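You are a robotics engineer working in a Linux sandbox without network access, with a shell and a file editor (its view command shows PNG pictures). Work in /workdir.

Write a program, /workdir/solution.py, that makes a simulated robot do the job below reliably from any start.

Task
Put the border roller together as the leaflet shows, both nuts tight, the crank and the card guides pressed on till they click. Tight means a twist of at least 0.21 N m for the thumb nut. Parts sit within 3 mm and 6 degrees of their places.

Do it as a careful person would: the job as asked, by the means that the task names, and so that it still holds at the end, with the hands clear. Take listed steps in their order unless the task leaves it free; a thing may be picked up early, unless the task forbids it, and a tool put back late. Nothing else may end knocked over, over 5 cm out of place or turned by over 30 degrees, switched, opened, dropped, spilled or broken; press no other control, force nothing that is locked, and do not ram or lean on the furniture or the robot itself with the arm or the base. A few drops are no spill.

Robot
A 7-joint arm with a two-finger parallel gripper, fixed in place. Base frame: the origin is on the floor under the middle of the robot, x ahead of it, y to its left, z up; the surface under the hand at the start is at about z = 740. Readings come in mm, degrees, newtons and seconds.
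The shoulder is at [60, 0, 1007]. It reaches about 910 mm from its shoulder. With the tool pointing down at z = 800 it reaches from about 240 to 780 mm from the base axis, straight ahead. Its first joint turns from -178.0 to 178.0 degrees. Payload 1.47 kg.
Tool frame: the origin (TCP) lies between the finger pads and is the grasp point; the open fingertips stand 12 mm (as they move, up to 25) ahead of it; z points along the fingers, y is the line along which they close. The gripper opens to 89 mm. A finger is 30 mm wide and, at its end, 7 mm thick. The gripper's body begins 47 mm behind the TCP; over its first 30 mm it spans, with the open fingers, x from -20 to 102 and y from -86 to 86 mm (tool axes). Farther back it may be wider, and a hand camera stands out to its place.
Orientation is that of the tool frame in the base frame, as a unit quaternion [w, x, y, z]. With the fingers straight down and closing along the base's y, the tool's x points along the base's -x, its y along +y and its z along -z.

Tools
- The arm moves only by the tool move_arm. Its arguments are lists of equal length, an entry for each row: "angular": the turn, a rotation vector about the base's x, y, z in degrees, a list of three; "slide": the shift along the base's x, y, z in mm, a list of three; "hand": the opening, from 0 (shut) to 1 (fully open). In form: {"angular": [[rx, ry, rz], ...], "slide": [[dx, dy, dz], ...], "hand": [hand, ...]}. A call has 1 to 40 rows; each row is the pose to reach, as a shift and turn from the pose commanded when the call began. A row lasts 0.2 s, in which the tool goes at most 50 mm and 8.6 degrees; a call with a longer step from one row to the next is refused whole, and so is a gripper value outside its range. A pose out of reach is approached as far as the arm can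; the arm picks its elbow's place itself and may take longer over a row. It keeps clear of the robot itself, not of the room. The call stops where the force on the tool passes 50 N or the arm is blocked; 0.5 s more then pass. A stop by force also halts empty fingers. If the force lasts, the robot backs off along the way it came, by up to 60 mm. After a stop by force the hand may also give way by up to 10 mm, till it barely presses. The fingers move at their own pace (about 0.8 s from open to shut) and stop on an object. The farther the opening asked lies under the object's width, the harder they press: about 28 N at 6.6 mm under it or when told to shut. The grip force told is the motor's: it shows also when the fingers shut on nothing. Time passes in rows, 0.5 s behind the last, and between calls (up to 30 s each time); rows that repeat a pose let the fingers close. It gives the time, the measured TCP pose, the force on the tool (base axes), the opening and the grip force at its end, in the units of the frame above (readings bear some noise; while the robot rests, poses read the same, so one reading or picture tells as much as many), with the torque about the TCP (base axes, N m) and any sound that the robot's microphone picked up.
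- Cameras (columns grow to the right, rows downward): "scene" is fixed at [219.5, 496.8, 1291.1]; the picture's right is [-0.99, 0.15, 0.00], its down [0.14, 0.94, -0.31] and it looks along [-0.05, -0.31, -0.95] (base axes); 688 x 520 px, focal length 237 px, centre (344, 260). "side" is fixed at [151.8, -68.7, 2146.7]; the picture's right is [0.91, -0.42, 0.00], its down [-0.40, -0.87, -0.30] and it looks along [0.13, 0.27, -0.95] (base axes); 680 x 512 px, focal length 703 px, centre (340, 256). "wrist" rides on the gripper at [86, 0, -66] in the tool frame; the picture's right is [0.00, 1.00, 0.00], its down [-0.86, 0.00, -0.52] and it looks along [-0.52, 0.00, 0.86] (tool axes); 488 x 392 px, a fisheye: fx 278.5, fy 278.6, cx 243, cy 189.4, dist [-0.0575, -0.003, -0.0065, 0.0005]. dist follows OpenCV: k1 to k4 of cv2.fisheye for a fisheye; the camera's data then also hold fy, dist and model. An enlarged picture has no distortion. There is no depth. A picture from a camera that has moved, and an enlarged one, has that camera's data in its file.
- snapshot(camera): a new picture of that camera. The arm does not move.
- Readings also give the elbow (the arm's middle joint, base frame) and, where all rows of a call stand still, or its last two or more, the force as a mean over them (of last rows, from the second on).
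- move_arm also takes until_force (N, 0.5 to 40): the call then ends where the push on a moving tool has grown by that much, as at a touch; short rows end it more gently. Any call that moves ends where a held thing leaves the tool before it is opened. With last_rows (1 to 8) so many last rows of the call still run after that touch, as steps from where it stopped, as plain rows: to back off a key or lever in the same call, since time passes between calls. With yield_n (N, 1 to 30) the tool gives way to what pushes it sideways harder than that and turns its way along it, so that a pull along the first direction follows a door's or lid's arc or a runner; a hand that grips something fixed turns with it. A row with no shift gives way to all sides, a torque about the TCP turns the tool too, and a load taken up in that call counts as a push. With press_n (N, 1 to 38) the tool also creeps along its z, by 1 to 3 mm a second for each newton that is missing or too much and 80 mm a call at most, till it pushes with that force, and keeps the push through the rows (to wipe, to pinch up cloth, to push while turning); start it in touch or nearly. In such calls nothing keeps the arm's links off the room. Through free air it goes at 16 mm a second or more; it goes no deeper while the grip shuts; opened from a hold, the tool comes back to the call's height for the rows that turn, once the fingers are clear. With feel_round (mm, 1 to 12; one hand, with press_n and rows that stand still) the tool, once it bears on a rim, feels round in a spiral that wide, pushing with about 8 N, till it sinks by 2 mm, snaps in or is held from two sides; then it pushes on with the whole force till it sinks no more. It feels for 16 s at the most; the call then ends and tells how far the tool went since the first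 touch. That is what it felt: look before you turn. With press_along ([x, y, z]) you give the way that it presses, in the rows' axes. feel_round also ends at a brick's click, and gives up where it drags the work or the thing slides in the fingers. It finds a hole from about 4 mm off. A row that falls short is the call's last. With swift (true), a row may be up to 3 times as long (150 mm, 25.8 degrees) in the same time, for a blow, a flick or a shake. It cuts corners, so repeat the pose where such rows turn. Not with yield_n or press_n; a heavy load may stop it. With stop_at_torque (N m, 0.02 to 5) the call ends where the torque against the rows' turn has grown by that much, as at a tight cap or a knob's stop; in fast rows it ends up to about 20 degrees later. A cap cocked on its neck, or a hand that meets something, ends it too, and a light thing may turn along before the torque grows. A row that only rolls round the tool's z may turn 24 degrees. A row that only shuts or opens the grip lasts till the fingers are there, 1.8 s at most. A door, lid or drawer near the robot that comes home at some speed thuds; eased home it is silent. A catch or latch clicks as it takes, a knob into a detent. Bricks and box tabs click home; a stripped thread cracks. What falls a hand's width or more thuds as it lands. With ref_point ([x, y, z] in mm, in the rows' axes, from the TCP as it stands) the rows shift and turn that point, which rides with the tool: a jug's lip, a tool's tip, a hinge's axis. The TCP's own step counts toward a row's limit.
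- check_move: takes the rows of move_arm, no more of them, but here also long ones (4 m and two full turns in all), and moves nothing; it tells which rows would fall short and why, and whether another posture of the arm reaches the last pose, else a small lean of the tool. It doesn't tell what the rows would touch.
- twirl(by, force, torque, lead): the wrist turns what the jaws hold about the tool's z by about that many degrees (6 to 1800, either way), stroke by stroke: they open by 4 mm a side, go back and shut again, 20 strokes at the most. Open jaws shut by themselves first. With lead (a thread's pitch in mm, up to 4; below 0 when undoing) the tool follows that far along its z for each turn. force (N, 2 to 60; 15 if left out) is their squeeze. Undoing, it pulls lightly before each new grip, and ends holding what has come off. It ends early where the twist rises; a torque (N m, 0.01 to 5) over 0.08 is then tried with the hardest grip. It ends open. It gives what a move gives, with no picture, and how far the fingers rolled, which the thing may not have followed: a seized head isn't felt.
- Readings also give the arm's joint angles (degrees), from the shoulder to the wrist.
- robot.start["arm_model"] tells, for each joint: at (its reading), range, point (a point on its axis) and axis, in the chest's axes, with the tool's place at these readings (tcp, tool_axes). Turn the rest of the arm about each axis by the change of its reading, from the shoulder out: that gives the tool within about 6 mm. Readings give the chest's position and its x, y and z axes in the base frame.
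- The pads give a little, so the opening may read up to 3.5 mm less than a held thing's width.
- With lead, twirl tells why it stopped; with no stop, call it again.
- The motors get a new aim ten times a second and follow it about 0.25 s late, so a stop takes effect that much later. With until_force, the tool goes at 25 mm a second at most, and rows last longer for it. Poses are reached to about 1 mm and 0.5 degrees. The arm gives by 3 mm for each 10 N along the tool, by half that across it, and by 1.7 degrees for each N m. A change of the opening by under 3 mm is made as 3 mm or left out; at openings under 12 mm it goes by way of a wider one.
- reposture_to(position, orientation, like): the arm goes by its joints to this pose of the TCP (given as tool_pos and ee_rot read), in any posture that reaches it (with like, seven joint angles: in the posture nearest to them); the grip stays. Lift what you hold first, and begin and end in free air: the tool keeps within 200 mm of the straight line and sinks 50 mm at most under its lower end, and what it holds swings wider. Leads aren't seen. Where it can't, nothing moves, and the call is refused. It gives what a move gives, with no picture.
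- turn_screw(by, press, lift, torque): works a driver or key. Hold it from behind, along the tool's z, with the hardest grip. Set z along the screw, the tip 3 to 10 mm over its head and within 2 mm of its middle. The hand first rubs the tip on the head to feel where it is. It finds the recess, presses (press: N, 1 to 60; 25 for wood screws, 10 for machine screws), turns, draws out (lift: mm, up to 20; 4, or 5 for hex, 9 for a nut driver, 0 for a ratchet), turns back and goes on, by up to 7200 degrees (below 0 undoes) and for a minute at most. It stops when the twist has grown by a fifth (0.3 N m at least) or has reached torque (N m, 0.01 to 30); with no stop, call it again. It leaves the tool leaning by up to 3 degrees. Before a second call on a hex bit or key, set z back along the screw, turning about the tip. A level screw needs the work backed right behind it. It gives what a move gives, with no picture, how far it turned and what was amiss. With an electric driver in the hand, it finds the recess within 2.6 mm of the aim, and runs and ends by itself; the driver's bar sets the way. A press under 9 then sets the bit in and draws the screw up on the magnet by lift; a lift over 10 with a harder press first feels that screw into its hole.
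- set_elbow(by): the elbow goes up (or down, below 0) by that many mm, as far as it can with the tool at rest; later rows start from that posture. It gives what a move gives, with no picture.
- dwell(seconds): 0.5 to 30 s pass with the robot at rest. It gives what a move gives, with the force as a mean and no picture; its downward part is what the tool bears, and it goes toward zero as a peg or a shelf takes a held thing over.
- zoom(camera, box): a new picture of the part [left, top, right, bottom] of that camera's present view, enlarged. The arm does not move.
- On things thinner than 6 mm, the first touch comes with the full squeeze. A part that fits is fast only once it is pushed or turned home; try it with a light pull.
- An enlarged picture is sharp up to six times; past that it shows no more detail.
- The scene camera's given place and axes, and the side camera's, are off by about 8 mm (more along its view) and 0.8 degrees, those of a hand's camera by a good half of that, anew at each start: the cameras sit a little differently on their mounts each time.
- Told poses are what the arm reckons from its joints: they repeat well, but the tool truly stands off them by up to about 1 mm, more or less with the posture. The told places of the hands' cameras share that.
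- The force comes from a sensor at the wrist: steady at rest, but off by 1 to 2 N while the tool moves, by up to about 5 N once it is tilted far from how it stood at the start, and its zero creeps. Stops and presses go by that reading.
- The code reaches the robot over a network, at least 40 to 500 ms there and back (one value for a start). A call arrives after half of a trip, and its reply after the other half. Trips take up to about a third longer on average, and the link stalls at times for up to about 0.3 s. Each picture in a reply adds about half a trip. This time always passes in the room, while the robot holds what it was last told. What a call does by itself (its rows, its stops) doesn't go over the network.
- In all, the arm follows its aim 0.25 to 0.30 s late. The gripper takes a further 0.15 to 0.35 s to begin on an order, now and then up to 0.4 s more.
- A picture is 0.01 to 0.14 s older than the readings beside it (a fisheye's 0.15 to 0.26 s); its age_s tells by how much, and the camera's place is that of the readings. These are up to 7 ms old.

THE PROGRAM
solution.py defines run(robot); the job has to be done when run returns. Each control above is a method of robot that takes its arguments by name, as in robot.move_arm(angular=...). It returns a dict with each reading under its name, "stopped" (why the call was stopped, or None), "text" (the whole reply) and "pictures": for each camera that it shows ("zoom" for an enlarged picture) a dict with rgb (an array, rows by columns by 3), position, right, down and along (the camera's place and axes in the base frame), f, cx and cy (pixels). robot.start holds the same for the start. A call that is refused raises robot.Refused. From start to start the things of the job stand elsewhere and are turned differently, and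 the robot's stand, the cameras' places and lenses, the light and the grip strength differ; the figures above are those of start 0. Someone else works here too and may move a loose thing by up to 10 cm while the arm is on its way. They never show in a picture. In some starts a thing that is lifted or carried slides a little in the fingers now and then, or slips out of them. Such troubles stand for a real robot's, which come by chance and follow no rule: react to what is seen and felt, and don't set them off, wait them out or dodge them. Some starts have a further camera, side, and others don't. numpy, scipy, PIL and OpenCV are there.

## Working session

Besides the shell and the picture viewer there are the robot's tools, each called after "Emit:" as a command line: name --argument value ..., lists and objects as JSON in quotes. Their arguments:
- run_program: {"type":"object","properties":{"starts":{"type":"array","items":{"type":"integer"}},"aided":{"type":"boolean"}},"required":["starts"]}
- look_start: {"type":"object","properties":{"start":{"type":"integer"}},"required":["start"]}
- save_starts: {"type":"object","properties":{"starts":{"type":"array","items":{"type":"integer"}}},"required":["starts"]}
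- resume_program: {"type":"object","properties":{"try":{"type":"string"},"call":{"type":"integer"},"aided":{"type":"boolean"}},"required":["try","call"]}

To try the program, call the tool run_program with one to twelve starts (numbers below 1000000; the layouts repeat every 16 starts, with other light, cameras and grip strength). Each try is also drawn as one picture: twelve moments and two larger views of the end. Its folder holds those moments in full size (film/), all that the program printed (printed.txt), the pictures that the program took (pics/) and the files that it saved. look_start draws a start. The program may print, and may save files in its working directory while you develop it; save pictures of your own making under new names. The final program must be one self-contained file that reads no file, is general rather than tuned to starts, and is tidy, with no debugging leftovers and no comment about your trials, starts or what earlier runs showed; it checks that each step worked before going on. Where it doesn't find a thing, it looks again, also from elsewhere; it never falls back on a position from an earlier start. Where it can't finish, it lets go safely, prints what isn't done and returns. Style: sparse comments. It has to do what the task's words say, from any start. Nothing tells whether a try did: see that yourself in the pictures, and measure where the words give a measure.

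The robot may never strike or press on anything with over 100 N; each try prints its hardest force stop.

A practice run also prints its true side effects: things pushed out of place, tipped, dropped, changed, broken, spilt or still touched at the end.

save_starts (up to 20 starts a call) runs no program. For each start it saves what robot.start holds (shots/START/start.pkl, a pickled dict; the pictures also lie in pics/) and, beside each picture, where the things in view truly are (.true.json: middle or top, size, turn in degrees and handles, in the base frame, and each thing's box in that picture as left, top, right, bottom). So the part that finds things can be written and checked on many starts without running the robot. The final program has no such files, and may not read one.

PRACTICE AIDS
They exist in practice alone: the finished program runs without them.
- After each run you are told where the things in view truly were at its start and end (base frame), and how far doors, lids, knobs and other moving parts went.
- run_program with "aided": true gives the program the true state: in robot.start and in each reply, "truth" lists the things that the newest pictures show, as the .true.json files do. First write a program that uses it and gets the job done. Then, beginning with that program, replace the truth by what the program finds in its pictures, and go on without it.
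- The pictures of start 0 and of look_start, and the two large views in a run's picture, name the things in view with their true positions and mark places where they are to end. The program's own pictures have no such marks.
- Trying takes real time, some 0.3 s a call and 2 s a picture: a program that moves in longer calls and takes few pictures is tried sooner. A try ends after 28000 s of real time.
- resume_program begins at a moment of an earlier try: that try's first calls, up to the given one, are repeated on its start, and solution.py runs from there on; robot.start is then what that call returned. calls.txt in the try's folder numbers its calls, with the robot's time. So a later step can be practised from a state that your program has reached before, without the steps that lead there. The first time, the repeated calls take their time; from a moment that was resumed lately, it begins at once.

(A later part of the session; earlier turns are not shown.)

View /tmp/m.png

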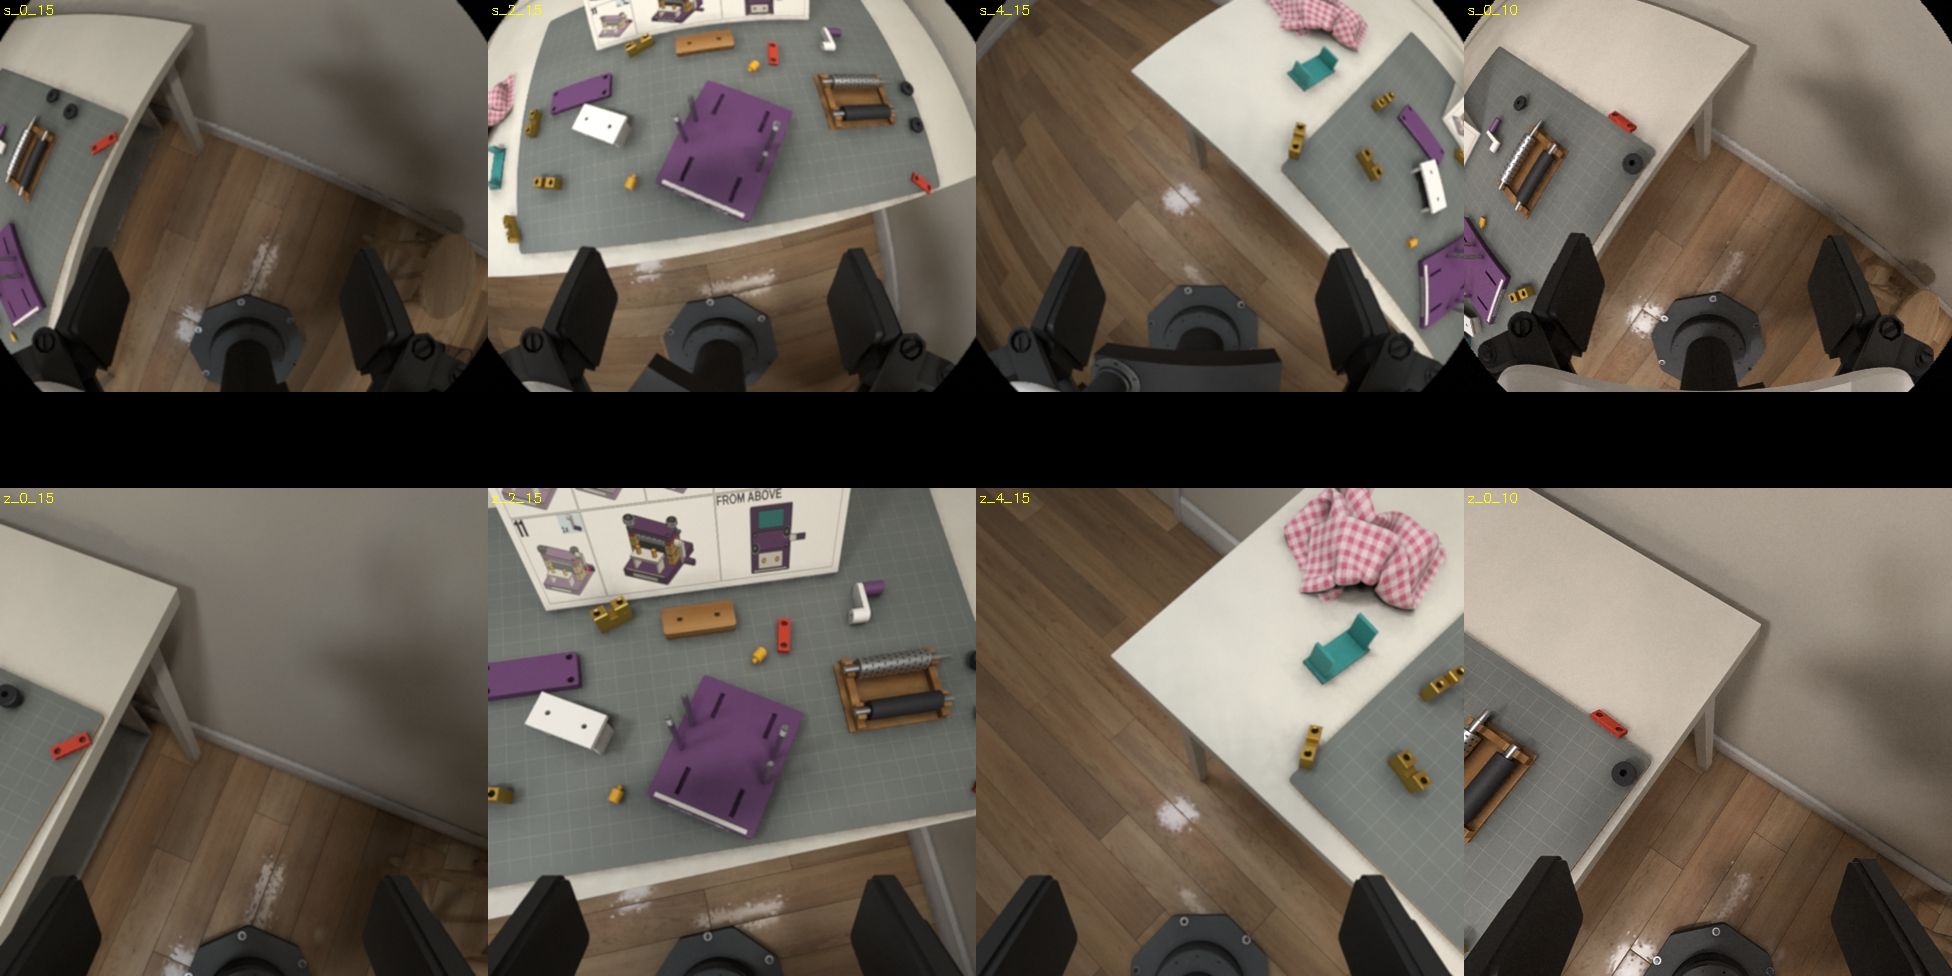

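```bash
cd /workdir; ls; ls -la dev; cat dev/mk.sh; cat dev/p1_geom.py
```

```text
dev
pics
runs
shots
solution.py
start0
total 96
drwxr-xr-x 3 agent agent 4096 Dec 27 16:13 .
drwxr-xr-x 7 agent agent 4096 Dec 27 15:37 ..
-rw-r--r-- 1 agent agent  278 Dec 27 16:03 H0.pkl
drwxr-xr-x 2 agent agent 4096 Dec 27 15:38 __pycache__
-rw-r--r-- 1 agent agent 3858 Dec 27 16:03 bundle.py
-rw-r--r-- 1 agent agent 2418 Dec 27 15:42 dims.py
-rw-r--r-- 1 agent agent 1906 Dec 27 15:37 lib0.py
-rwxr-xr-x 1 agent agent  204 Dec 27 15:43 mk.sh
-rw-r--r-- 1 agent agent  725 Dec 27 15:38 mont.py
-rw-r--r-- 1 agent agent  823 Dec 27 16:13 off.py
-rw-r--r-- 1 agent agent 6424 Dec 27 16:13 old_vis.py
-rw-r--r-- 1 agent agent 7399 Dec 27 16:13 p1_geom.py
-rw-r--r-- 1 agent agent 8335 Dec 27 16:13 p2_parts.py
-rw-r--r-- 1 agent agent 8578 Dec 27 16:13 p3_vis.py
-rw-r--r-- 1 agent agent 3337 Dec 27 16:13 p4_arm.py
-rw-r--r-- 1 agent agent 3554 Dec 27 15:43 t_collect.py
-rw-r--r-- 1 agent agent 2325 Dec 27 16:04 t_grip.py
-rw-r--r-- 1 agent agent 1680 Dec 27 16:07 t_survey.py
#!/bin/bash
# mk.sh parts... -> solution.py
cd /workdir/dev; python3 - "$@" <<'P'
import sys
open('/workdir/solution.py','w').write('\n\n\n'.join(open(f).read().strip('\n') for f in sys.argv[1:])+'\n')
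P
"""Assembles the border roller.

Every part is a small 3-D model that is matched to the hand camera's pictures: on the table, in the
fingers and in its place. Lengths are in mm, angles in degrees, poses are 4 x 4 matrices.
"""
from functools import cached_property, lru_cache
from itertools import product

import cv2
import numpy as np
from scipy.optimize import least_squares
from scipy.spatial import ConvexHull
from scipy.spatial.transform import Rotation

X, Y, Z = np.eye(3)


# ---------------------------------------------------------------- poses

def unit(v):
    return v / np.maximum(np.linalg.norm(v, axis=-1, keepdims=True), 1e-12)


def rot(axis, degrees):
    return Rotation.from_rotvec(np.asarray(axis, float) * degrees, degrees=True).as_matrix()


def rotvec(R):
    return Rotation.from_matrix(R).as_rotvec(degrees=True)


def pose(p=(0, 0, 0), R=None):
    T = np.eye(4)
    T[:3, 3] = p
    if R is not None:
        T[:3, :3] = R
    return T


def turn(axis, degrees):
    return pose(R=rot(axis, degrees))


def inv(T):
    return pose(-T[:3, :3].T @ T[:3, 3], T[:3, :3].T)


def apply(T, points):
    return np.asarray(points, float) @ T[:3, :3].T + T[:3, 3]


def step(d):
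    """The pose of a small shift (mm) and turn (degrees)."""
    return pose(d[:3], rot(d[3:], 1))


def offset(A, B):
    """Shift and turn from pose A to pose B, in A's axes."""
    D = inv(A) @ B
    return np.r_[D[:3, 3], rotvec(D[:3, :3])]


def heading(v):
    return float(np.degrees(np.arctan2(v[1], v[0])))


def wrap(a):
    return (a + 180) % 360 - 180


def angle(a, b):
    return float(np.degrees(np.arccos(np.clip(unit(a) @ unit(b), -1, 1))))


def reach(A, B):
    return float(np.linalg.norm(A[:3, 3] - B[:3, 3]))


def apart(A, B):
    return reach(A, B), float(np.linalg.norm(offset(A, B)[3:]))


def shifted(T, by):
    return pose(T[:3, 3] + by, T[:3, :3])


def between(A, B, t):
    return pose(A[:3, 3] + t * (B[:3, 3] - A[:3, 3]), rot(rotvec(B[:3, :3] @ A[:3, :3].T), t) @ A[:3, :3])


def swing(a, b):
    """The least rotation that takes direction a to direction b."""
    axis = np.cross(a, b)
    if np.linalg.norm(axis) < 1e-6:
        axis = np.cross(a, Y if abs(a[1]) < 0.9 else X)
    return rot(unit(axis), angle(a, b))


def about(point, R):
    return pose(point - R @ point, R)


# ---------------------------------------------------------------- shapes

def rect(w, d, z, at=(0, 0), corner=0.0):
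    if not corner:
        return np.array([[at[0] + i * w / 2, at[1] + j * d / 2, z] for i, j in ((1, 1), (-1, 1), (-1, -1), (1, -1))])
    centres = rect(w - 2 * corner, d - 2 * corner, z, at)
    return np.array([c + corner * rot(Z, 90 * k + a)[:, 0] for k, c in enumerate(centres) for a in range(0, 91, 18)])


def ring(r, z, at=(0, 0), n=32):
    a = np.arange(n) * 2 * np.pi / n
    return np.c_[at[0] + r * np.cos(a), at[1] + r * np.sin(a), np.full(n, float(z))]


def box(w, d, z0, z1, at=(0, 0), corner=0.0, bevel=0.0):
    loops = [rect(w, d, z0, at, corner), rect(w, d, z1 - bevel, at, corner)]
    if bevel:
        loops.append(rect(w - 2 * bevel, d - 2 * bevel, z1, at, corner and corner - bevel))
    return np.vstack(loops)


def lathe(profile, at=(0, 0)):
    return np.vstack([ring(r, z, at) for r, z in profile])


def rod(r, z0, z1, at=(0, 0), bevels=(0, 0)):
    lo, hi = bevels
    return lathe([(r - lo, z0)] * bool(lo) + [(r, z0 + lo), (r, z1 - hi)] + [(r - hi, z1)] * bool(hi), at)


def along_x(points):
    return points[:, [2, 0, 1]]


class Shape:
    """Convex solids, and closed lines (with their face's normal) that are drawn on them."""

    def __init__(self, solids, lines=()):
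        self.solids, self.lines, self.planes, edges, start = list(solids), list(lines), [], [], 0
        for points in solids:
            hull = ConvexHull(points)
            normals = hull.equations[:, :3]
            self.planes.append(np.unique(hull.equations.round(5), axis=0))
            for i, (corners, neighbours) in enumerate(zip(hull.simplices, hull.neighbors)):
                for k, j in enumerate(neighbours):
                    if j > i and normals[i] @ normals[j] < 0.9999:
                        edges.append((*(np.delete(corners, k) + start), *normals[i], *normals[j], 0))
            start += len(points)
        for points, normal in lines:
            n = len(points)
            edges += [(start + i, start + (i + 1) % n, *normal, *normal, 1) for i in range(n)]
            start += n
        self.vertices = np.vstack(list(solids) + [points for points, _ in lines])
        edges = np.array(edges)
        self.ends, self.left, self.right = edges[:, :2].astype(int), edges[:, 2:5], edges[:, 5:8]
        self.drawn = edges[:, 8] > 0
        self.sharp = np.einsum('ij,ij->i', self.left, self.right) < 0.5
        self.low, self.high = self.vertices.min(0), self.vertices.max(0)
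        self.middle = (self.low + self.high) / 2
        self.radius = np.linalg.norm(self.vertices - self.middle, axis=1).max()

    @cached_property
    def skin(self):
        """Points all over the surface, about 3 mm apart (more on large things)."""
        pitch, points = max(3.0, self.radius / 36), []
        for solid in self.solids:
            for corners in solid[ConvexHull(solid).simplices]:
                n = int(np.ptp(corners, axis=0).max() * 1.5 / pitch) + 2
                a, b = np.triu_indices(n)
                points.append(np.c_[a, b - a, n - 1 - b] @ corners / (n - 1))
        points = np.vstack(points)
        return points[np.unique((points / pitch).round(), axis=0, return_index=True)[1]]

    def hides(self, eye, points, slack=0.3):
        """Which points lie behind this shape, seen from the eye (all in its own axes)."""
        hidden = np.zeros(len(points), bool)
        for planes in self.planes:
            gap = planes[:, :3] @ eye + planes[:, 3] + slack
            rate = (points - eye) @ planes[:, :3].T
            t = -gap / np.where(np.abs(rate) < 1e-9, 1e-9, rate)
            first = np.where(rate < 0, t, 0).max(1)
            last = np.where(rate >= 0, t, 1).min(1)
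            hidden |= first < np.minimum(last, 1)
        return hidden

    def touches(self, points, margin):
        points = points[((points > self.low - margin) & (points < self.high + margin)).all(1)]
        return any(((points @ p[:, :3].T + p[:, 3]).max(1) < margin).any() for p in self.planes)

    def outline(self, eye, spacing, creases):
        """Evenly spread places on the edges that show from the eye: (edge, fraction along it)."""
        a, b = self.vertices[self.ends[:, 0]], self.vertices[self.ends[:, 1]]
        view = unit(eye - a)
        left, right = np.einsum('ij,ij->i', view, self.left), np.einsum('ij,ij->i', view, self.right)
        inner = (np.minimum(left, right) > 0.12) & (self.drawn | (self.sharp & creases))
        edges = np.flatnonzero((left * right < 0) | inner)
        length = np.linalg.norm(np.cross(b - a, view), axis=1)[edges]
        total = np.cumsum(length)
        s = np.arange(spacing / 2, total[-1], spacing)
        k = np.searchsorted(total, s)
        return edges[k], 1 - (total[k] - s) / length[k]


def joined(items):
    """One shape from (shape, pose) pairs."""
    return Shape([apply(T, solid) for shape, T in items for solid in shape.solids],
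                 [(apply(T, line), T[:3, :3] @ normal) for shape, T in items for line, normal in shape.lines])
```

```bash
cd /workdir; cat dev/p2_parts.py
```

```text
# ---------------------------------------------------------------- the kit

SIDES = (-1, 1)
POST_X, POST_Y, POST_TOP = 55.0, 17.0, 105.0
DECK, BLOCK, NOTCH, PAD, BRIDGE, TABLE, SLOT_DEPTH = 18.0, 27.0, 15.6, 8.0, 12.0, 40.0, 6.0
MAT = 6.0


def finger_reach(width):
    """How far the fingertips stand ahead of the TCP."""
    return np.sqrt(55 ** 2 - (width / 2 - 8.9) ** 2) - 29.8


@lru_cache(None)
def hand_shape(width):
    tip, solids = finger_reach(width), []
    for side in SIDES:
        for half, corners in (
                (15, [(0, 0), (7, 0), (7, 17), (0, 17)]),
                (15, [(0, 16), (13, 16), (14, 37), (0, 37)]),
                (18, [(2, 36), (15, 36), (46, 62), (52, 80), (36, 90), (-2, 72)])):
            solids.append(np.array([[x, side * (width / 2 + out), tip - back]
                                    for out, back in corners for x in (-half, half)]))
    solids += [np.vstack([rect(46, 100, -49), rect(58, 106, -85), rect(78, 96, -150)]),
               box(84, 112, -250, -150, corner=38), box(26, 46, -144, -83, (-45, 0)),
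               box(36, 32, -96, -48, (87, 0)), np.vstack([rect(24, 14, -75, (84, 0)), rect(24, 14, -132, (38, 0))])]
    return Shape(solids)


def hand(width):
    return hand_shape(round(width))


def grip_pose(point, closing, approach, width, depth, aside=0.0):
    """The tool pose that has `point` at `depth` behind the fingertips and `aside` of the pads' middle."""
    R = np.column_stack([np.cross(closing, approach), closing, approach])
    return pose(np.asarray(point, float) - R @ [aside, 0, finger_reach(width) - depth], R)


def patch(*ranges):
    return np.array(list(product(*(np.linspace(a, b, int((b - a) / 1.5) + 1) for a, b in ranges))))


class Kind:
    """A kind of part.

    rests: the directions that can point up when it lies still, the one that it is taken from first.
    faces: (closing axis, width, points between the two faces) for any grip that only moves it.
    grips: (point, closing axis, approach, width, depth) for the grips that it is mounted with.
    """

    def __init__(self, name, shape, colour, rests, faces=(), grips=(), mirror=True, spin=None, coloured=None):
        self.name, self.shape, self.colour, self.faces, self.spin = name, shape, colour, faces, spin
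        self.coloured = shape if coloured is None else Shape([shape.solids[coloured]])
        self.twins = [np.eye(4), turn(Z, 180)] if mirror else [np.eye(4)]
        normals = -ConvexHull(np.vstack(shape.solids)).equations[:, :3]
        ups = [up if spin is not None else normals[(normals @ up).argmax()] for up in rests]
        self.rests = [swing(up, Z) for up in ups]
        self.grips = [(grip_pose(point, side * closing, approach, width, depth), width)
                      for point, closing, approach, width, depth in grips for side in SIDES]

    def tidy(self, T):
        """The same placing, with a round part spun so that its y axis lies level."""
        if self.spin is None or abs(T[2, :3] @ self.spin) > 0.9:
            return T
        up = T[2, :3] - self.spin * (T[2, :3] @ self.spin)
        wanted = Z if self.spin[0] else X
        return T @ turn(self.spin, np.degrees(np.arctan2(np.cross(wanted, up) @ self.spin, wanted @ up)))

    def variants(self, T):
        T = self.tidy(T)
        if self.spin is not None and abs(T[2, :3] @ self.spin) > 0.9:
            return [T @ turn(self.spin, a) for a in range(0, 360, 20)]
        return [T @ S for S in self.twins]

    def rest_of(self, T):
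        """The nearest rest, the twin of the pose that is nearest to it, and the tilt from it."""
        tilt, rest, k = min((angle((self.tidy(T) @ S)[2, :3], R[2]), i, k)
                            for i, R in enumerate(self.rests) for k, S in enumerate(self.twins))
        return rest, self.tidy(T) @ self.twins[k], tilt

    def lying(self, rest, yaw, place):
        """The pose at rest with the part's middle over a place on a surface."""
        R = rot(Z, yaw) @ self.rests[rest]
        middle = R @ self.shape.middle
        return pose(np.asarray(place) - [middle[0], middle[1], (self.shape.vertices @ R[2]).min()], R)

    def middle(self, T):
        return apply(T, self.shape.middle)

    def bottom(self, T):
        return apply(T, self.shape.vertices)[:, 2].min()

    def miss(self, T, goal):
        """The distance and angle between two poses, symmetry aside."""
        if self.spin is None:
            return min(((reach(T, goal), apart(T @ S, goal)[1]) for S in self.twins), key=lambda m: m[1])
        return reach(T, goal), min(angle((T @ S)[:3, :3] @ self.spin, goal[:3, :3] @ self.spin) for S in self.twins)


def holes(radius, z, places):
    return [(ring(radius, z, at), Z) for at in places]


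def table_kind(name, colour, lines):
    solids = [box(86, 44, TABLE - 5.5, TABLE, bevel=0.4)] + [box(5, 36, 0, TABLE - 5.5, (i * 36, 0)) for i in SIDES]
    return Kind(name, Shape(solids, lines), colour, [Z, X, Y, -Z],
                [(Y, 44, patch((-43, 43), (0, 0), (34.5, 40)))], [((0, 0, TABLE), Y, -Z, 44, 9)])


def roller_kind(name, colour, long):
    solids = [rod(13, -46, 46, bevels=(1, 1)), rod(5, -64, 64, bevels=(0.5, 0.5))] + [rod(3.9, 64, 81, bevels=(0, 1.2))] * long
    return Kind(name, Shape([along_x(s) for s in solids]), colour, [Z], [(Y, 26, patch((-25, 25), (0, 0), (0, 0)))],
                [((0, 0, 0), Y, -Z, 26, 7)], mirror=not long, spin=X, coloured=0)


POSTS = [(0, j * POST_Y) for j in SIDES]
CORNERS = [(i * POST_X, j * POST_Y) for i in SIDES for j in SIDES]
GUIDE_HOLES = [(i * 24, 0) for i in SIDES]

BASE = Kind('base', Shape(
    [box(140, 176, 0.6, DECK, corner=4.4, bevel=0.5)]
    + [rod(3.9, DECK, POST_TOP if x * y > 0 else 89.4, (x, y), (0, 1.2)) for x, y in CORNERS],
    [(rect(6.2, 37.3, DECK, (i * 36, j * 54)), Z) for i in SIDES for j in SIDES]
    + [(rect(120.4, 5.2, DECK + 0.2, (0, -82.6)), Z)]), 'purple', [Z], mirror=False, coloured=0)
BLOCKS = Kind('bearing block', Shape(
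    [box(16, 50, 0, NOTCH)] + [box(16, 19.6, NOTCH, BLOCK, (0, j * 15.2), bevel=1.1) for j in SIDES],
    holes(4.4, BLOCK - 1.1, POSTS)), 'yellow', [Z, X, Y, -Z],
    [(Y, 50, patch((-8, 8), (0, 0), (0, 26))), (X, 16, patch((0, 0), (-25, 25), (0, 26)))],
    [((0, 0, BLOCK), Y, -Z, 50, 9), ((0, 0, BLOCK), X, -Z, 16, 10)])
PADS = Kind('pressure pad', Shape([box(16, 50, 0, PAD, bevel=1)], holes(4.4, PAD - 1, POSTS)), 'red', [Z, X, -Z],
            [(Y, 50, patch((-8, 8), (0, 0), (0, 7))), (X, 16, patch((0, 0), (-25, 25), (0, 7)))],
            [((0, 0, PAD), Y, -Z, 50, 6.5)])
TOP = Kind('top bridge', Shape([box(130, 50, 0, BRIDGE, corner=4.3, bevel=1.1)], holes(4.5, BRIDGE - 1.1, CORNERS)),
           'purple', [Z], [(Y, 50, patch((-25, 25), (0, 0), (0, 11)))], [((0, 0, BRIDGE), Y, -Z, 50, 9.5)])
FEED = table_kind('feed table', 'white', holes(3.2, TABLE, GUIDE_HOLES))
EXIT = table_kind('exit table', 'teal', [])
PLAIN = roller_kind('plain roller', 'black', False)
DOTTED = roller_kind('dotted roller', 'dotted', True)
NUTS = Kind('thumb nut', Shape([rod(8, 0, 8), rod(15.3, 8, 18, bevels=(1.2, 1.2))], holes(4.8, 18, [(0, 0)])),
            'black', [Z, X, -Z], [(Y, 30, patch((0, 0), (0, 0), (9, 17)))], [((0, 0, 18), Y, -Z, 30, 10)],
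            mirror=False, spin=Z)
GUIDES = Kind('card guide', Shape([rod(7, 0, 16, bevels=(0.7, 0.7)), rod(3, -6, 0, bevels=(1, 0))]), 'yellow', [X, -Z],
              [(Y, 14, patch((0, 0), (0, 0), (0.7, 15.3)))], mirror=False, spin=Z)
CRANK = Kind('crank', Shape(
    [along_x(s) for s in (rod(9, 0, 16), np.vstack([rod(9, 16, 23), rod(8.9, 16, 23, (40, 0))]),
                          rod(8.9, 23, 55, (40, 0), (0, 2)))], [(along_x(ring(4.3, 0)), -X)]),
    'purple', [Z, -Z], [(Y, 58, patch((10, 32), (20, 20), (0, 0)))],
    [((26, 20, 0), Y, side * Z, 58, 6.5) for side in SIDES], mirror=False, coloured=2)
GUIDES.grips = [(shifted(grip_pose((0, 0, 0), Y, rot(Y, lean) @ -Z, 14, 0, 15), [0, 0, 0]), 14) for lean in ()]

KIT = {BLOCKS: 4, PADS: 2, TOP: 1, FEED: 1, EXIT: 1, PLAIN: 1, DOTTED: 1, NUTS: 2, GUIDES: 2, CRANK: 1}
LEAFLET = Shape([np.array([[i * 211.3, y, z] for i in SIDES for y, z in ((0, 1), (150, 263), (200, 1))])])


class Thing:
    def __init__(self, kind, T, merit=0.0):
        self.kind, self.T, self.merit = kind, T, merit

    @property
    def middle(self):
        return self.kind.middle(self.T)
```

```bash
cd /workdir; cat dev/p3_vis.py dev/p4_arm.py dev/off.py dev/mont.py; cat /tmp/a.py
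```

```text
# ---------------------------------------------------------------- pictures

class View:
    """A picture with its camera. `frame` is the camera's pose: x right, y down, z along."""

    def __init__(self, picture, tool=None, width=0.0):
        self.rgb = np.asarray(picture['rgb'])
        self.f = np.array([picture['f'], picture.get('fy', picture['f'])], float)
        self.c = np.array([picture['cx'], picture['cy']], float)
        self.dist = np.array(picture['dist'], float) if picture.get('model') == 'fisheye' else None
        if self.dist is None:
            self.c -= 0.5
        axes = np.column_stack([picture[k] for k in ('right', 'down', 'along')])
        self.frame = self.told = pose(picture['position'], Rotation.from_matrix(axes).as_matrix())
        self.tool, self.screens = tool, [] if tool is None else [(hand(width), tool)]
        self.size = np.array(self.rgb.shape[1::-1])
        self.tones = cv2.GaussianBlur(np.log(self.rgb.astype(np.float32) + 25), (0, 0), 0.9)
        self.masks = None

    def mounted(self, mount):
        """The camera's pose, given its place in the tool and the turn of its axes from the told ones."""
        R = self.tool[:3, :3]
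        return pose(apply(self.tool, mount[:3]), rot(R @ mount[3:], 1) @ self.told[:3, :3])

    def pixels(self, points):
        """The pixels of points given in the camera's axes."""
        if self.dist is None:
            return points[..., :2] / np.maximum(points[..., 2:], 1e-3) * self.f + self.c
        r = np.maximum(np.hypot(points[..., 0], points[..., 1]), 1e-9)
        t = np.minimum(np.arctan2(r, points[..., 2]), 1.45)
        bent = t * np.polyval([*self.dist[::-1], 1], t * t)
        return points[..., :2] * (bent / r)[..., None] * self.f + self.c

    def project(self, points):
        return self.pixels(apply(inv(self.frame), points))

    def rays(self, pixels):
        q = (np.asarray(pixels, float) - self.c) / self.f
        if self.dist is None:
            return unit(np.concatenate([q, np.ones_like(q[..., :1])], -1)) @ self.frame[:3, :3].T
        bent = np.maximum(np.linalg.norm(q, axis=-1, keepdims=True), 1e-9)
        t = bent
        for _ in range(8):
            t = np.minimum(bent / np.polyval([*self.dist[::-1], 1], t * t), 1.45)
        return np.concatenate([q / bent * np.sin(t), np.cos(t)], -1) @ self.frame[:3, :3].T

    def onto(self, pixels, height):
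        d, eye = self.rays(pixels), self.frame[:3, 3]
        return eye + d * ((height - eye[2]) / np.minimum(d[..., 2:], -1e-3))

    def shows(self, pixels, margin=2):
        return ((pixels >= margin) & (pixels < self.size - 1 - margin)).all(-1)

    def sample(self, image, pixels):
        q = pixels.astype(np.float32)
        return cv2.remap(image, q[..., 0], q[..., 1], cv2.INTER_LINEAR, borderMode=cv2.BORDER_REPLICATE)

    def blocked(self, points, screens, slack=0.3):
        hidden = np.zeros(len(points), bool)
        for shape, T in [*self.screens, *screens]:
            K = inv(T)
            hidden |= shape.hides(apply(K, self.frame[:3, 3]), apply(K, points), slack)
        return hidden

    def classify(self, grey):
        """Sort the pixels by colour, against the grey of the mat."""
        smooth = cv2.GaussianBlur(self.rgb.astype(np.float32), (0, 0), 1.0)
        h, s, v = cv2.split(cv2.cvtColor(smooth / np.float32(grey), cv2.COLOR_RGB2HSV))
        lit = v > 0.22
        masks = {
            'purple': lit & (h > 258) & (h < 322) & (s > 0.22),
            'red': lit & ((h < 15) | (h > 352)) & (s > 0.55),
            'teal': lit & (h > 160) & (h < 210) & (s > 0.3),
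            'yellow': lit & (h > 33.5) & (h < 62) & (s > 0.42),
            'white': (s < 0.17) & (v > 1.55),
            'black': (v < 0.58) & ((s < 0.25) | ~lit),
            'mat': (s < 0.17) & (v > 0.55) & (v < 1.38),
            'gaudy': (v > 0.4) & (s > 0.24),
            'dotted': (s < 0.25)}
        self.masks = {name: mask.astype(np.uint8) for name, mask in masks.items()}
        self.value = v


class Edges:
    """A shape's edges in one view, each matched with the likeliest edge in the picture."""

    def __init__(self, view, shape, T, span, screens=(), creases=False):
        M = inv(view.frame) @ T
        eye = inv(M)[:3, 3]
        self.view, self.scale = view, np.linalg.norm(shape.vertices - eye, axis=1).mean() / view.f[0]
        edges, t = shape.outline(eye, max(4 * self.scale, 0.7), creases)
        a, b = (shape.vertices[shape.ends[edges, k]] for k in (0, 1))
        points = a + (b - a) * t[:, None]
        px = view.pixels(apply(M, points))
        keep = view.shows(px, 4) & (apply(M, points)[:, 2] > 20)
        own = shape.drawn[edges]
        keep[keep] = ~np.where(own[keep], shape.hides(eye, points[keep] + 1.5 * shape.left[edges[keep]]),
                               shape.hides(eye, points[keep]))
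        keep[keep] = ~view.blocked(apply(T, points[keep]), screens)
        self.edges, self.t, self.points, px = edges[keep], t[keep], points[keep], px[keep]
        self.count = len(px)
        if not self.count:
            return
        ahead = unit(view.pixels(apply(M, self.points + 0.1 * unit(b - a)[keep])) - px)
        self.normal = ahead[:, ::-1] * [1, -1]
        n = int(np.clip(span / self.scale, 3, 70)) + 1
        s = np.arange(-n, n + 1)
        line = px[:, None] + s[:, None] * self.normal[:, None]
        profile = sum(view.sample(view.tones, line + k * ahead[:, None]) for k in (-2, 0, 2)) / 3
        change = np.gradient(profile, axis=1)
        grey = change.mean(2, keepdims=True)
        power = np.sqrt(grey[..., 0] ** 2 + 3 * ((change - grey) ** 2).sum(2))
        peak = (power[:, 1:-1] >= power[:, :-2]) & (power[:, 1:-1] > power[:, 2:])
        merit = peak * np.minimum(power[:, 1:-1], 0.12) ** 0.8 * np.exp(-1.2 * (s[1:-1] / n) ** 2)
        k, rows = merit.argmax(1) + 1, np.arange(len(px))
        before, best, after = power[rows, k - 1], power[rows, k], power[rows, k + 1]
        shift = s[k] + np.clip(0.5 * (before - after) / np.minimum(before - 2 * best + after, -1e-9), -1, 1)
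        self.target = px + shift[:, None] * self.normal
        self.trust = np.clip((best - 0.008) / 0.025, 0, 1) * peak[rows, k - 1]

    def errors(self, T, frame=None):
        """How far (mm, across the line of sight) each edge stands off its match."""
        M = inv(self.view.frame if frame is None else frame) @ T
        return ((self.view.pixels(apply(M, self.points)) - self.target) * self.normal).sum(1) * self.scale


def fit(views, shape, T, loose, span=4.0, screens=(), axes=None):
    """Refine a pose on the pictures' edges; returns it with the share of its edges that were found in place.

    `loose` is how far it may be off along and about `axes` (those of the room at its middle if left out).
    """
    first = pose(apply(T, shape.middle)) if axes is None else axes
    A, K, loose, share = first, inv(first) @ T, np.array(loose, float), 0.0
    for span in np.geomspace(span, 0.6, int(3 * np.log(span / 0.6)) + 2):
        found = [e for e in (Edges(v, shape, A @ K, span, screens) for v in views) if e.count]
        if sum(e.count for e in found) < 15:
            return T, 0.0
        trust = np.concatenate([e.trust for e in found])
        grain = np.concatenate([np.full(e.count, e.scale) for e in found])
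        width = np.maximum(0.35 * span, 0.7 * grain)

        def errors(P):
            return np.concatenate([e.errors(P @ K) for e in found])

        r = errors(A)
        J = np.column_stack([(errors(A @ step(d)) - r) * 100 for d in np.eye(6) / 100])
        d, before = np.zeros(6), offset(first, A)
        for _ in range(6):
            w = trust / (1 + ((r + J @ d) / width) ** 2) ** 2 / (6 * width ** 2)
            d = -np.linalg.solve((J.T * w) @ J + np.diag(loose ** -2), (J.T * w) @ r + before / loose ** 2)
        A = A @ step(d)
        share = float(np.mean((np.abs(errors(A)) < np.maximum(0.4, 0.8 * grain)) & (trust > 0.1)))
    return A @ K, share


def calibrate(views, poses, mount):
    """The hand camera's mounting and the base's pose, from views in which the base was fitted one by one."""
    found = [Edges(view, BASE.shape, T, 0.8) for view, T in zip(views, poses)]

    def errors(x):
        T = poses[0] @ step(x[6:])
        edges = [e.errors(T, e.view.mounted(mount + x[:6])) * e.trust for e in found]
        return np.concatenate(edges + [x[:6] / [30, 30, 30, 3, 3, 3]])

    x = least_squares(errors, np.zeros(12), loss='soft_l1', f_scale=0.3).x
    return mount + x[:6], poses[0] @ step(x[6:]), float(np.median(np.abs(errors(x))))
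# ---------------------------------------------------------------- the arm

DOWN = np.diag([-1.0, 1.0, -1.0])
FULL_WIDTH = 88.7


def turns(axes, radians):
    """Rotation matrices about one axis for many angles."""
    K = np.cross(np.eye(3), axes)
    s, c = np.sin(radians)[:, None, None], np.cos(radians)[:, None, None]
    return np.eye(3) + s * K + (1 - c) * (K @ K)


class Kinematics:
    def __init__(self, start):
        model = start['arm_model']
        chest = pose(start['chest position'], np.array(start['chest axes'], float).T)
        self.at, self.range = np.array(model['at']), np.array(model['range'])
        self.points, self.axes = apply(chest, model['point']), unit(np.array(model['axis']) @ chest[:3, :3].T)
        self.tool = tool_pose(start)
        self.shoulder = self.points[0]

    def forward(self, q):
        """Tool poses, joint places and joint axes for rows of joint angles."""
        T = np.tile(np.eye(4), (len(q), 1, 1))
        points, axes = np.empty((2, len(q), 7, 3))
        for i in range(7):
            points[:, i] = T[:, :3, :3] @ self.points[i] + T[:, :3, 3]
            axes[:, i] = T[:, :3, :3] @ self.axes[i]
            link = np.tile(np.eye(4), (len(q), 1, 1))
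            link[:, :3, :3] = turns(self.axes[i], np.radians(q[:, i] - self.at[i]))
            link[:, :3, 3] = self.points[i] - link[:, :3, :3] @ self.points[i]
            T = T @ link
        return T @ self.tool, points, axes

    def solve(self, goals, like=None):
        """Elbow-up joint angles for tool poses, and whether each pose is reached."""
        goals = np.asarray(goals)
        if like is None:
            wrist = goals[:, :3, 3] - 200 * goals[:, :3, 2] - self.shoulder
            q = np.tile([0.0, 20, 0, 95, 0, 75, 0], (len(goals), 1))
            q[:, 0] = np.degrees(np.arctan2(wrist[:, 1], wrist[:, 0]))
            D = self.forward(q)[0][:, :3, :3].transpose(0, 2, 1) @ goals[:, :3, :3]
            q[:, 6] = np.degrees(np.arctan2(D[:, 1, 0] - D[:, 0, 1], D[:, 0, 0] + D[:, 1, 1]))
        else:
            q = np.tile(np.asarray(like, float), (len(goals), 1))
        low, high = self.range[:, 0] + 4, self.range[:, 1] - 4
        low[3] = 32
        for k in range(45):
            q = np.clip(q, low, high)
            T, points, axes = self.forward(q)
            spin = Rotation.from_matrix(goals[:, :3, :3] @ T[:, :3, :3].transpose(0, 2, 1)).as_rotvec()
            error = np.c_[(goals[:, :3, 3] - T[:, :3, 3]) / 300, spin]
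            J = np.concatenate([np.cross(axes, T[:, None, :3, 3] - points) / 300, axes], 2).transpose(0, 2, 1)
            for _ in range(2):
                inverse = J.transpose(0, 2, 1) @ np.linalg.inv(J @ J.transpose(0, 2, 1) + 2e-3 * np.eye(6))
                pull = np.zeros_like(q)
                pull[:, 2] = -0.4 * np.radians(q[:, 2]) * (k < 25)
                dq = pull + (inverse @ (error - (J @ pull[..., None])[..., 0])[..., None])[..., 0]
                J = J * ~(((q <= low) & (dq < 0)) | ((q >= high) & (dq > 0)))[:, None]
            q = q + np.degrees(dq) * np.minimum(1, 0.4 / np.abs(dq).max(1, keepdims=True).clip(1e-9))
        return np.clip(q, low, high), np.abs(error).max(1) < 0.003


def tool_pose(reading):
    w, x, y, z = reading['ee_rot']
    return pose(reading['tool_pos'], Rotation.from_quat([x, y, z, w]).as_matrix())
import pickle,sys,time,glob,json
src=''.join(open(f).read()+'\n\n' for f in sorted(glob.glob('/workdir/dev/p[0-9]_*.py')))
open('/tmp/sol_off.py','w').write(src); sys.path.insert(0,'/tmp')
from sol_off import *
np.set_printoptions(suppress=True,linewidth=170,precision=2)
def load(r):
    return {k:View(p,pose(p['tp'],p['tR']),p.get('w',88.7)) for k,p in pickle.load(open(f'/workdir/runs/{r}/shots.pkl','rb')).items()}
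def overlay(v,items,g=.7,screens=()):
    im=(255*(v.rgb[...,::-1]/255.)**g).astype(np.uint8).copy()
    for sh,T in items:
        e=Edges(v,sh,T,1,screens)
        if e.count:
            for q in v.project(apply(T,e.points)): cv2.circle(im,(int(q[0]*16),int(q[1]*16)),10,(0,255,0),-1,cv2.LINE_AA,4)
    return im
def P(x,y,yaw,z=746): return pose([x,y,z],rot(Z,yaw))
M0=np.array([86,0,-65.5,0,0,0.])
import cv2,numpy as np,sys,os
# mont.py cols size files...
c=int(sys.argv[1]); s=int(sys.argv[2]); ims=[]
for f in sys.argv[3:]:
    im=cv2.imread(f if f.endswith('.png') else f+'.png'); k=s/max(im.shape[:2]); im=cv2.resize(im,None,fx=k,fy=k,interpolation=cv2.INTER_AREA if k<1 else cv2.INTER_CUBIC)
    g=float(os.environ.get('G',1)); im=(255*(im/255.)**g).astype(np.uint8)
    cv2.putText(im,os.path.basename(f)[:40],(3,14),0,.45,(0,255,255),1); ims.append(im)
H=max(i.shape[0] for i in ims);W=max(i.shape[1] for i in ims)
ims=[np.pad(i,((0,H-i.shape[0]),(0,W-i.shape[1]),(0,0))) for i in ims]
while len(ims)%c: ims.append(ims[0]*0)
cv2.imwrite('/tmp/m.png',np.vstack([np.hstack(ims[i:i+c]) for i in range(0,len(ims),c)]))
import sys; sys.path.insert(0,'/workdir/dev')
from off import *
out=[]
for s in (1,2,4,10,15):
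    V=load(f'008_start{s}'); st=pickle.load(open(f'runs/008_start{s}/start.pkl','rb'))
    b=[t for t in st['truth'] if t['name']=='roller base'][0]; T0=P(*b['centre'][:2],b['yaw'])
    cv=[v for k,v in V.items() if k[0]=='c']; Ts=[];sh=[]; t=time.time()
    for v in cv:
        v.frame=v.mounted(M0); T,q=fit([v],BASE.shape,T0,[8,8,5,1,1,3],12); Ts.append(T); sh.append(q)
    m,T,e=calibrate(cv,Ts,M0); print(s,np.array(sh),m,'base',offset(T0,T),'%.2f %.1fs'%(e,time.time()-t))
    for v in V.values(): v.frame=v.mounted(m)
    print('   ',[np.round(offset(T,fit([v],BASE.shape,T,[1,1,1,.05,.05,.5],1.5)[0])[[0,1,2,5]],1).tolist() for v in cv])
    pickle.dump((m,T),open(f'runs/008_start{s}/cal.pkl','wb'))
    v=V['z_2']; q=v.project(apply(T,ring(125,0,n=200))); v.classify(np.median(v.sample(v.rgb,q[v.shows(q)][None])[0],0))
    im=np.zeros_like(v.rgb)
    for k,c in dict(mat=(90,90,90),gaudy=(40,80,130),purple=(200,0,200),red=(0,0,255),teal=(200,200,0),yellow=(0,255,255),white=(255,255,255),black=(255,0,0)).items(): im[v.masks[k]>0]=c
    cv2.imwrite(f'/tmp/k{s}.png',im); cv2.imwrite(f'/tmp/i{s}.png',v.rgb[...,::-1])
```

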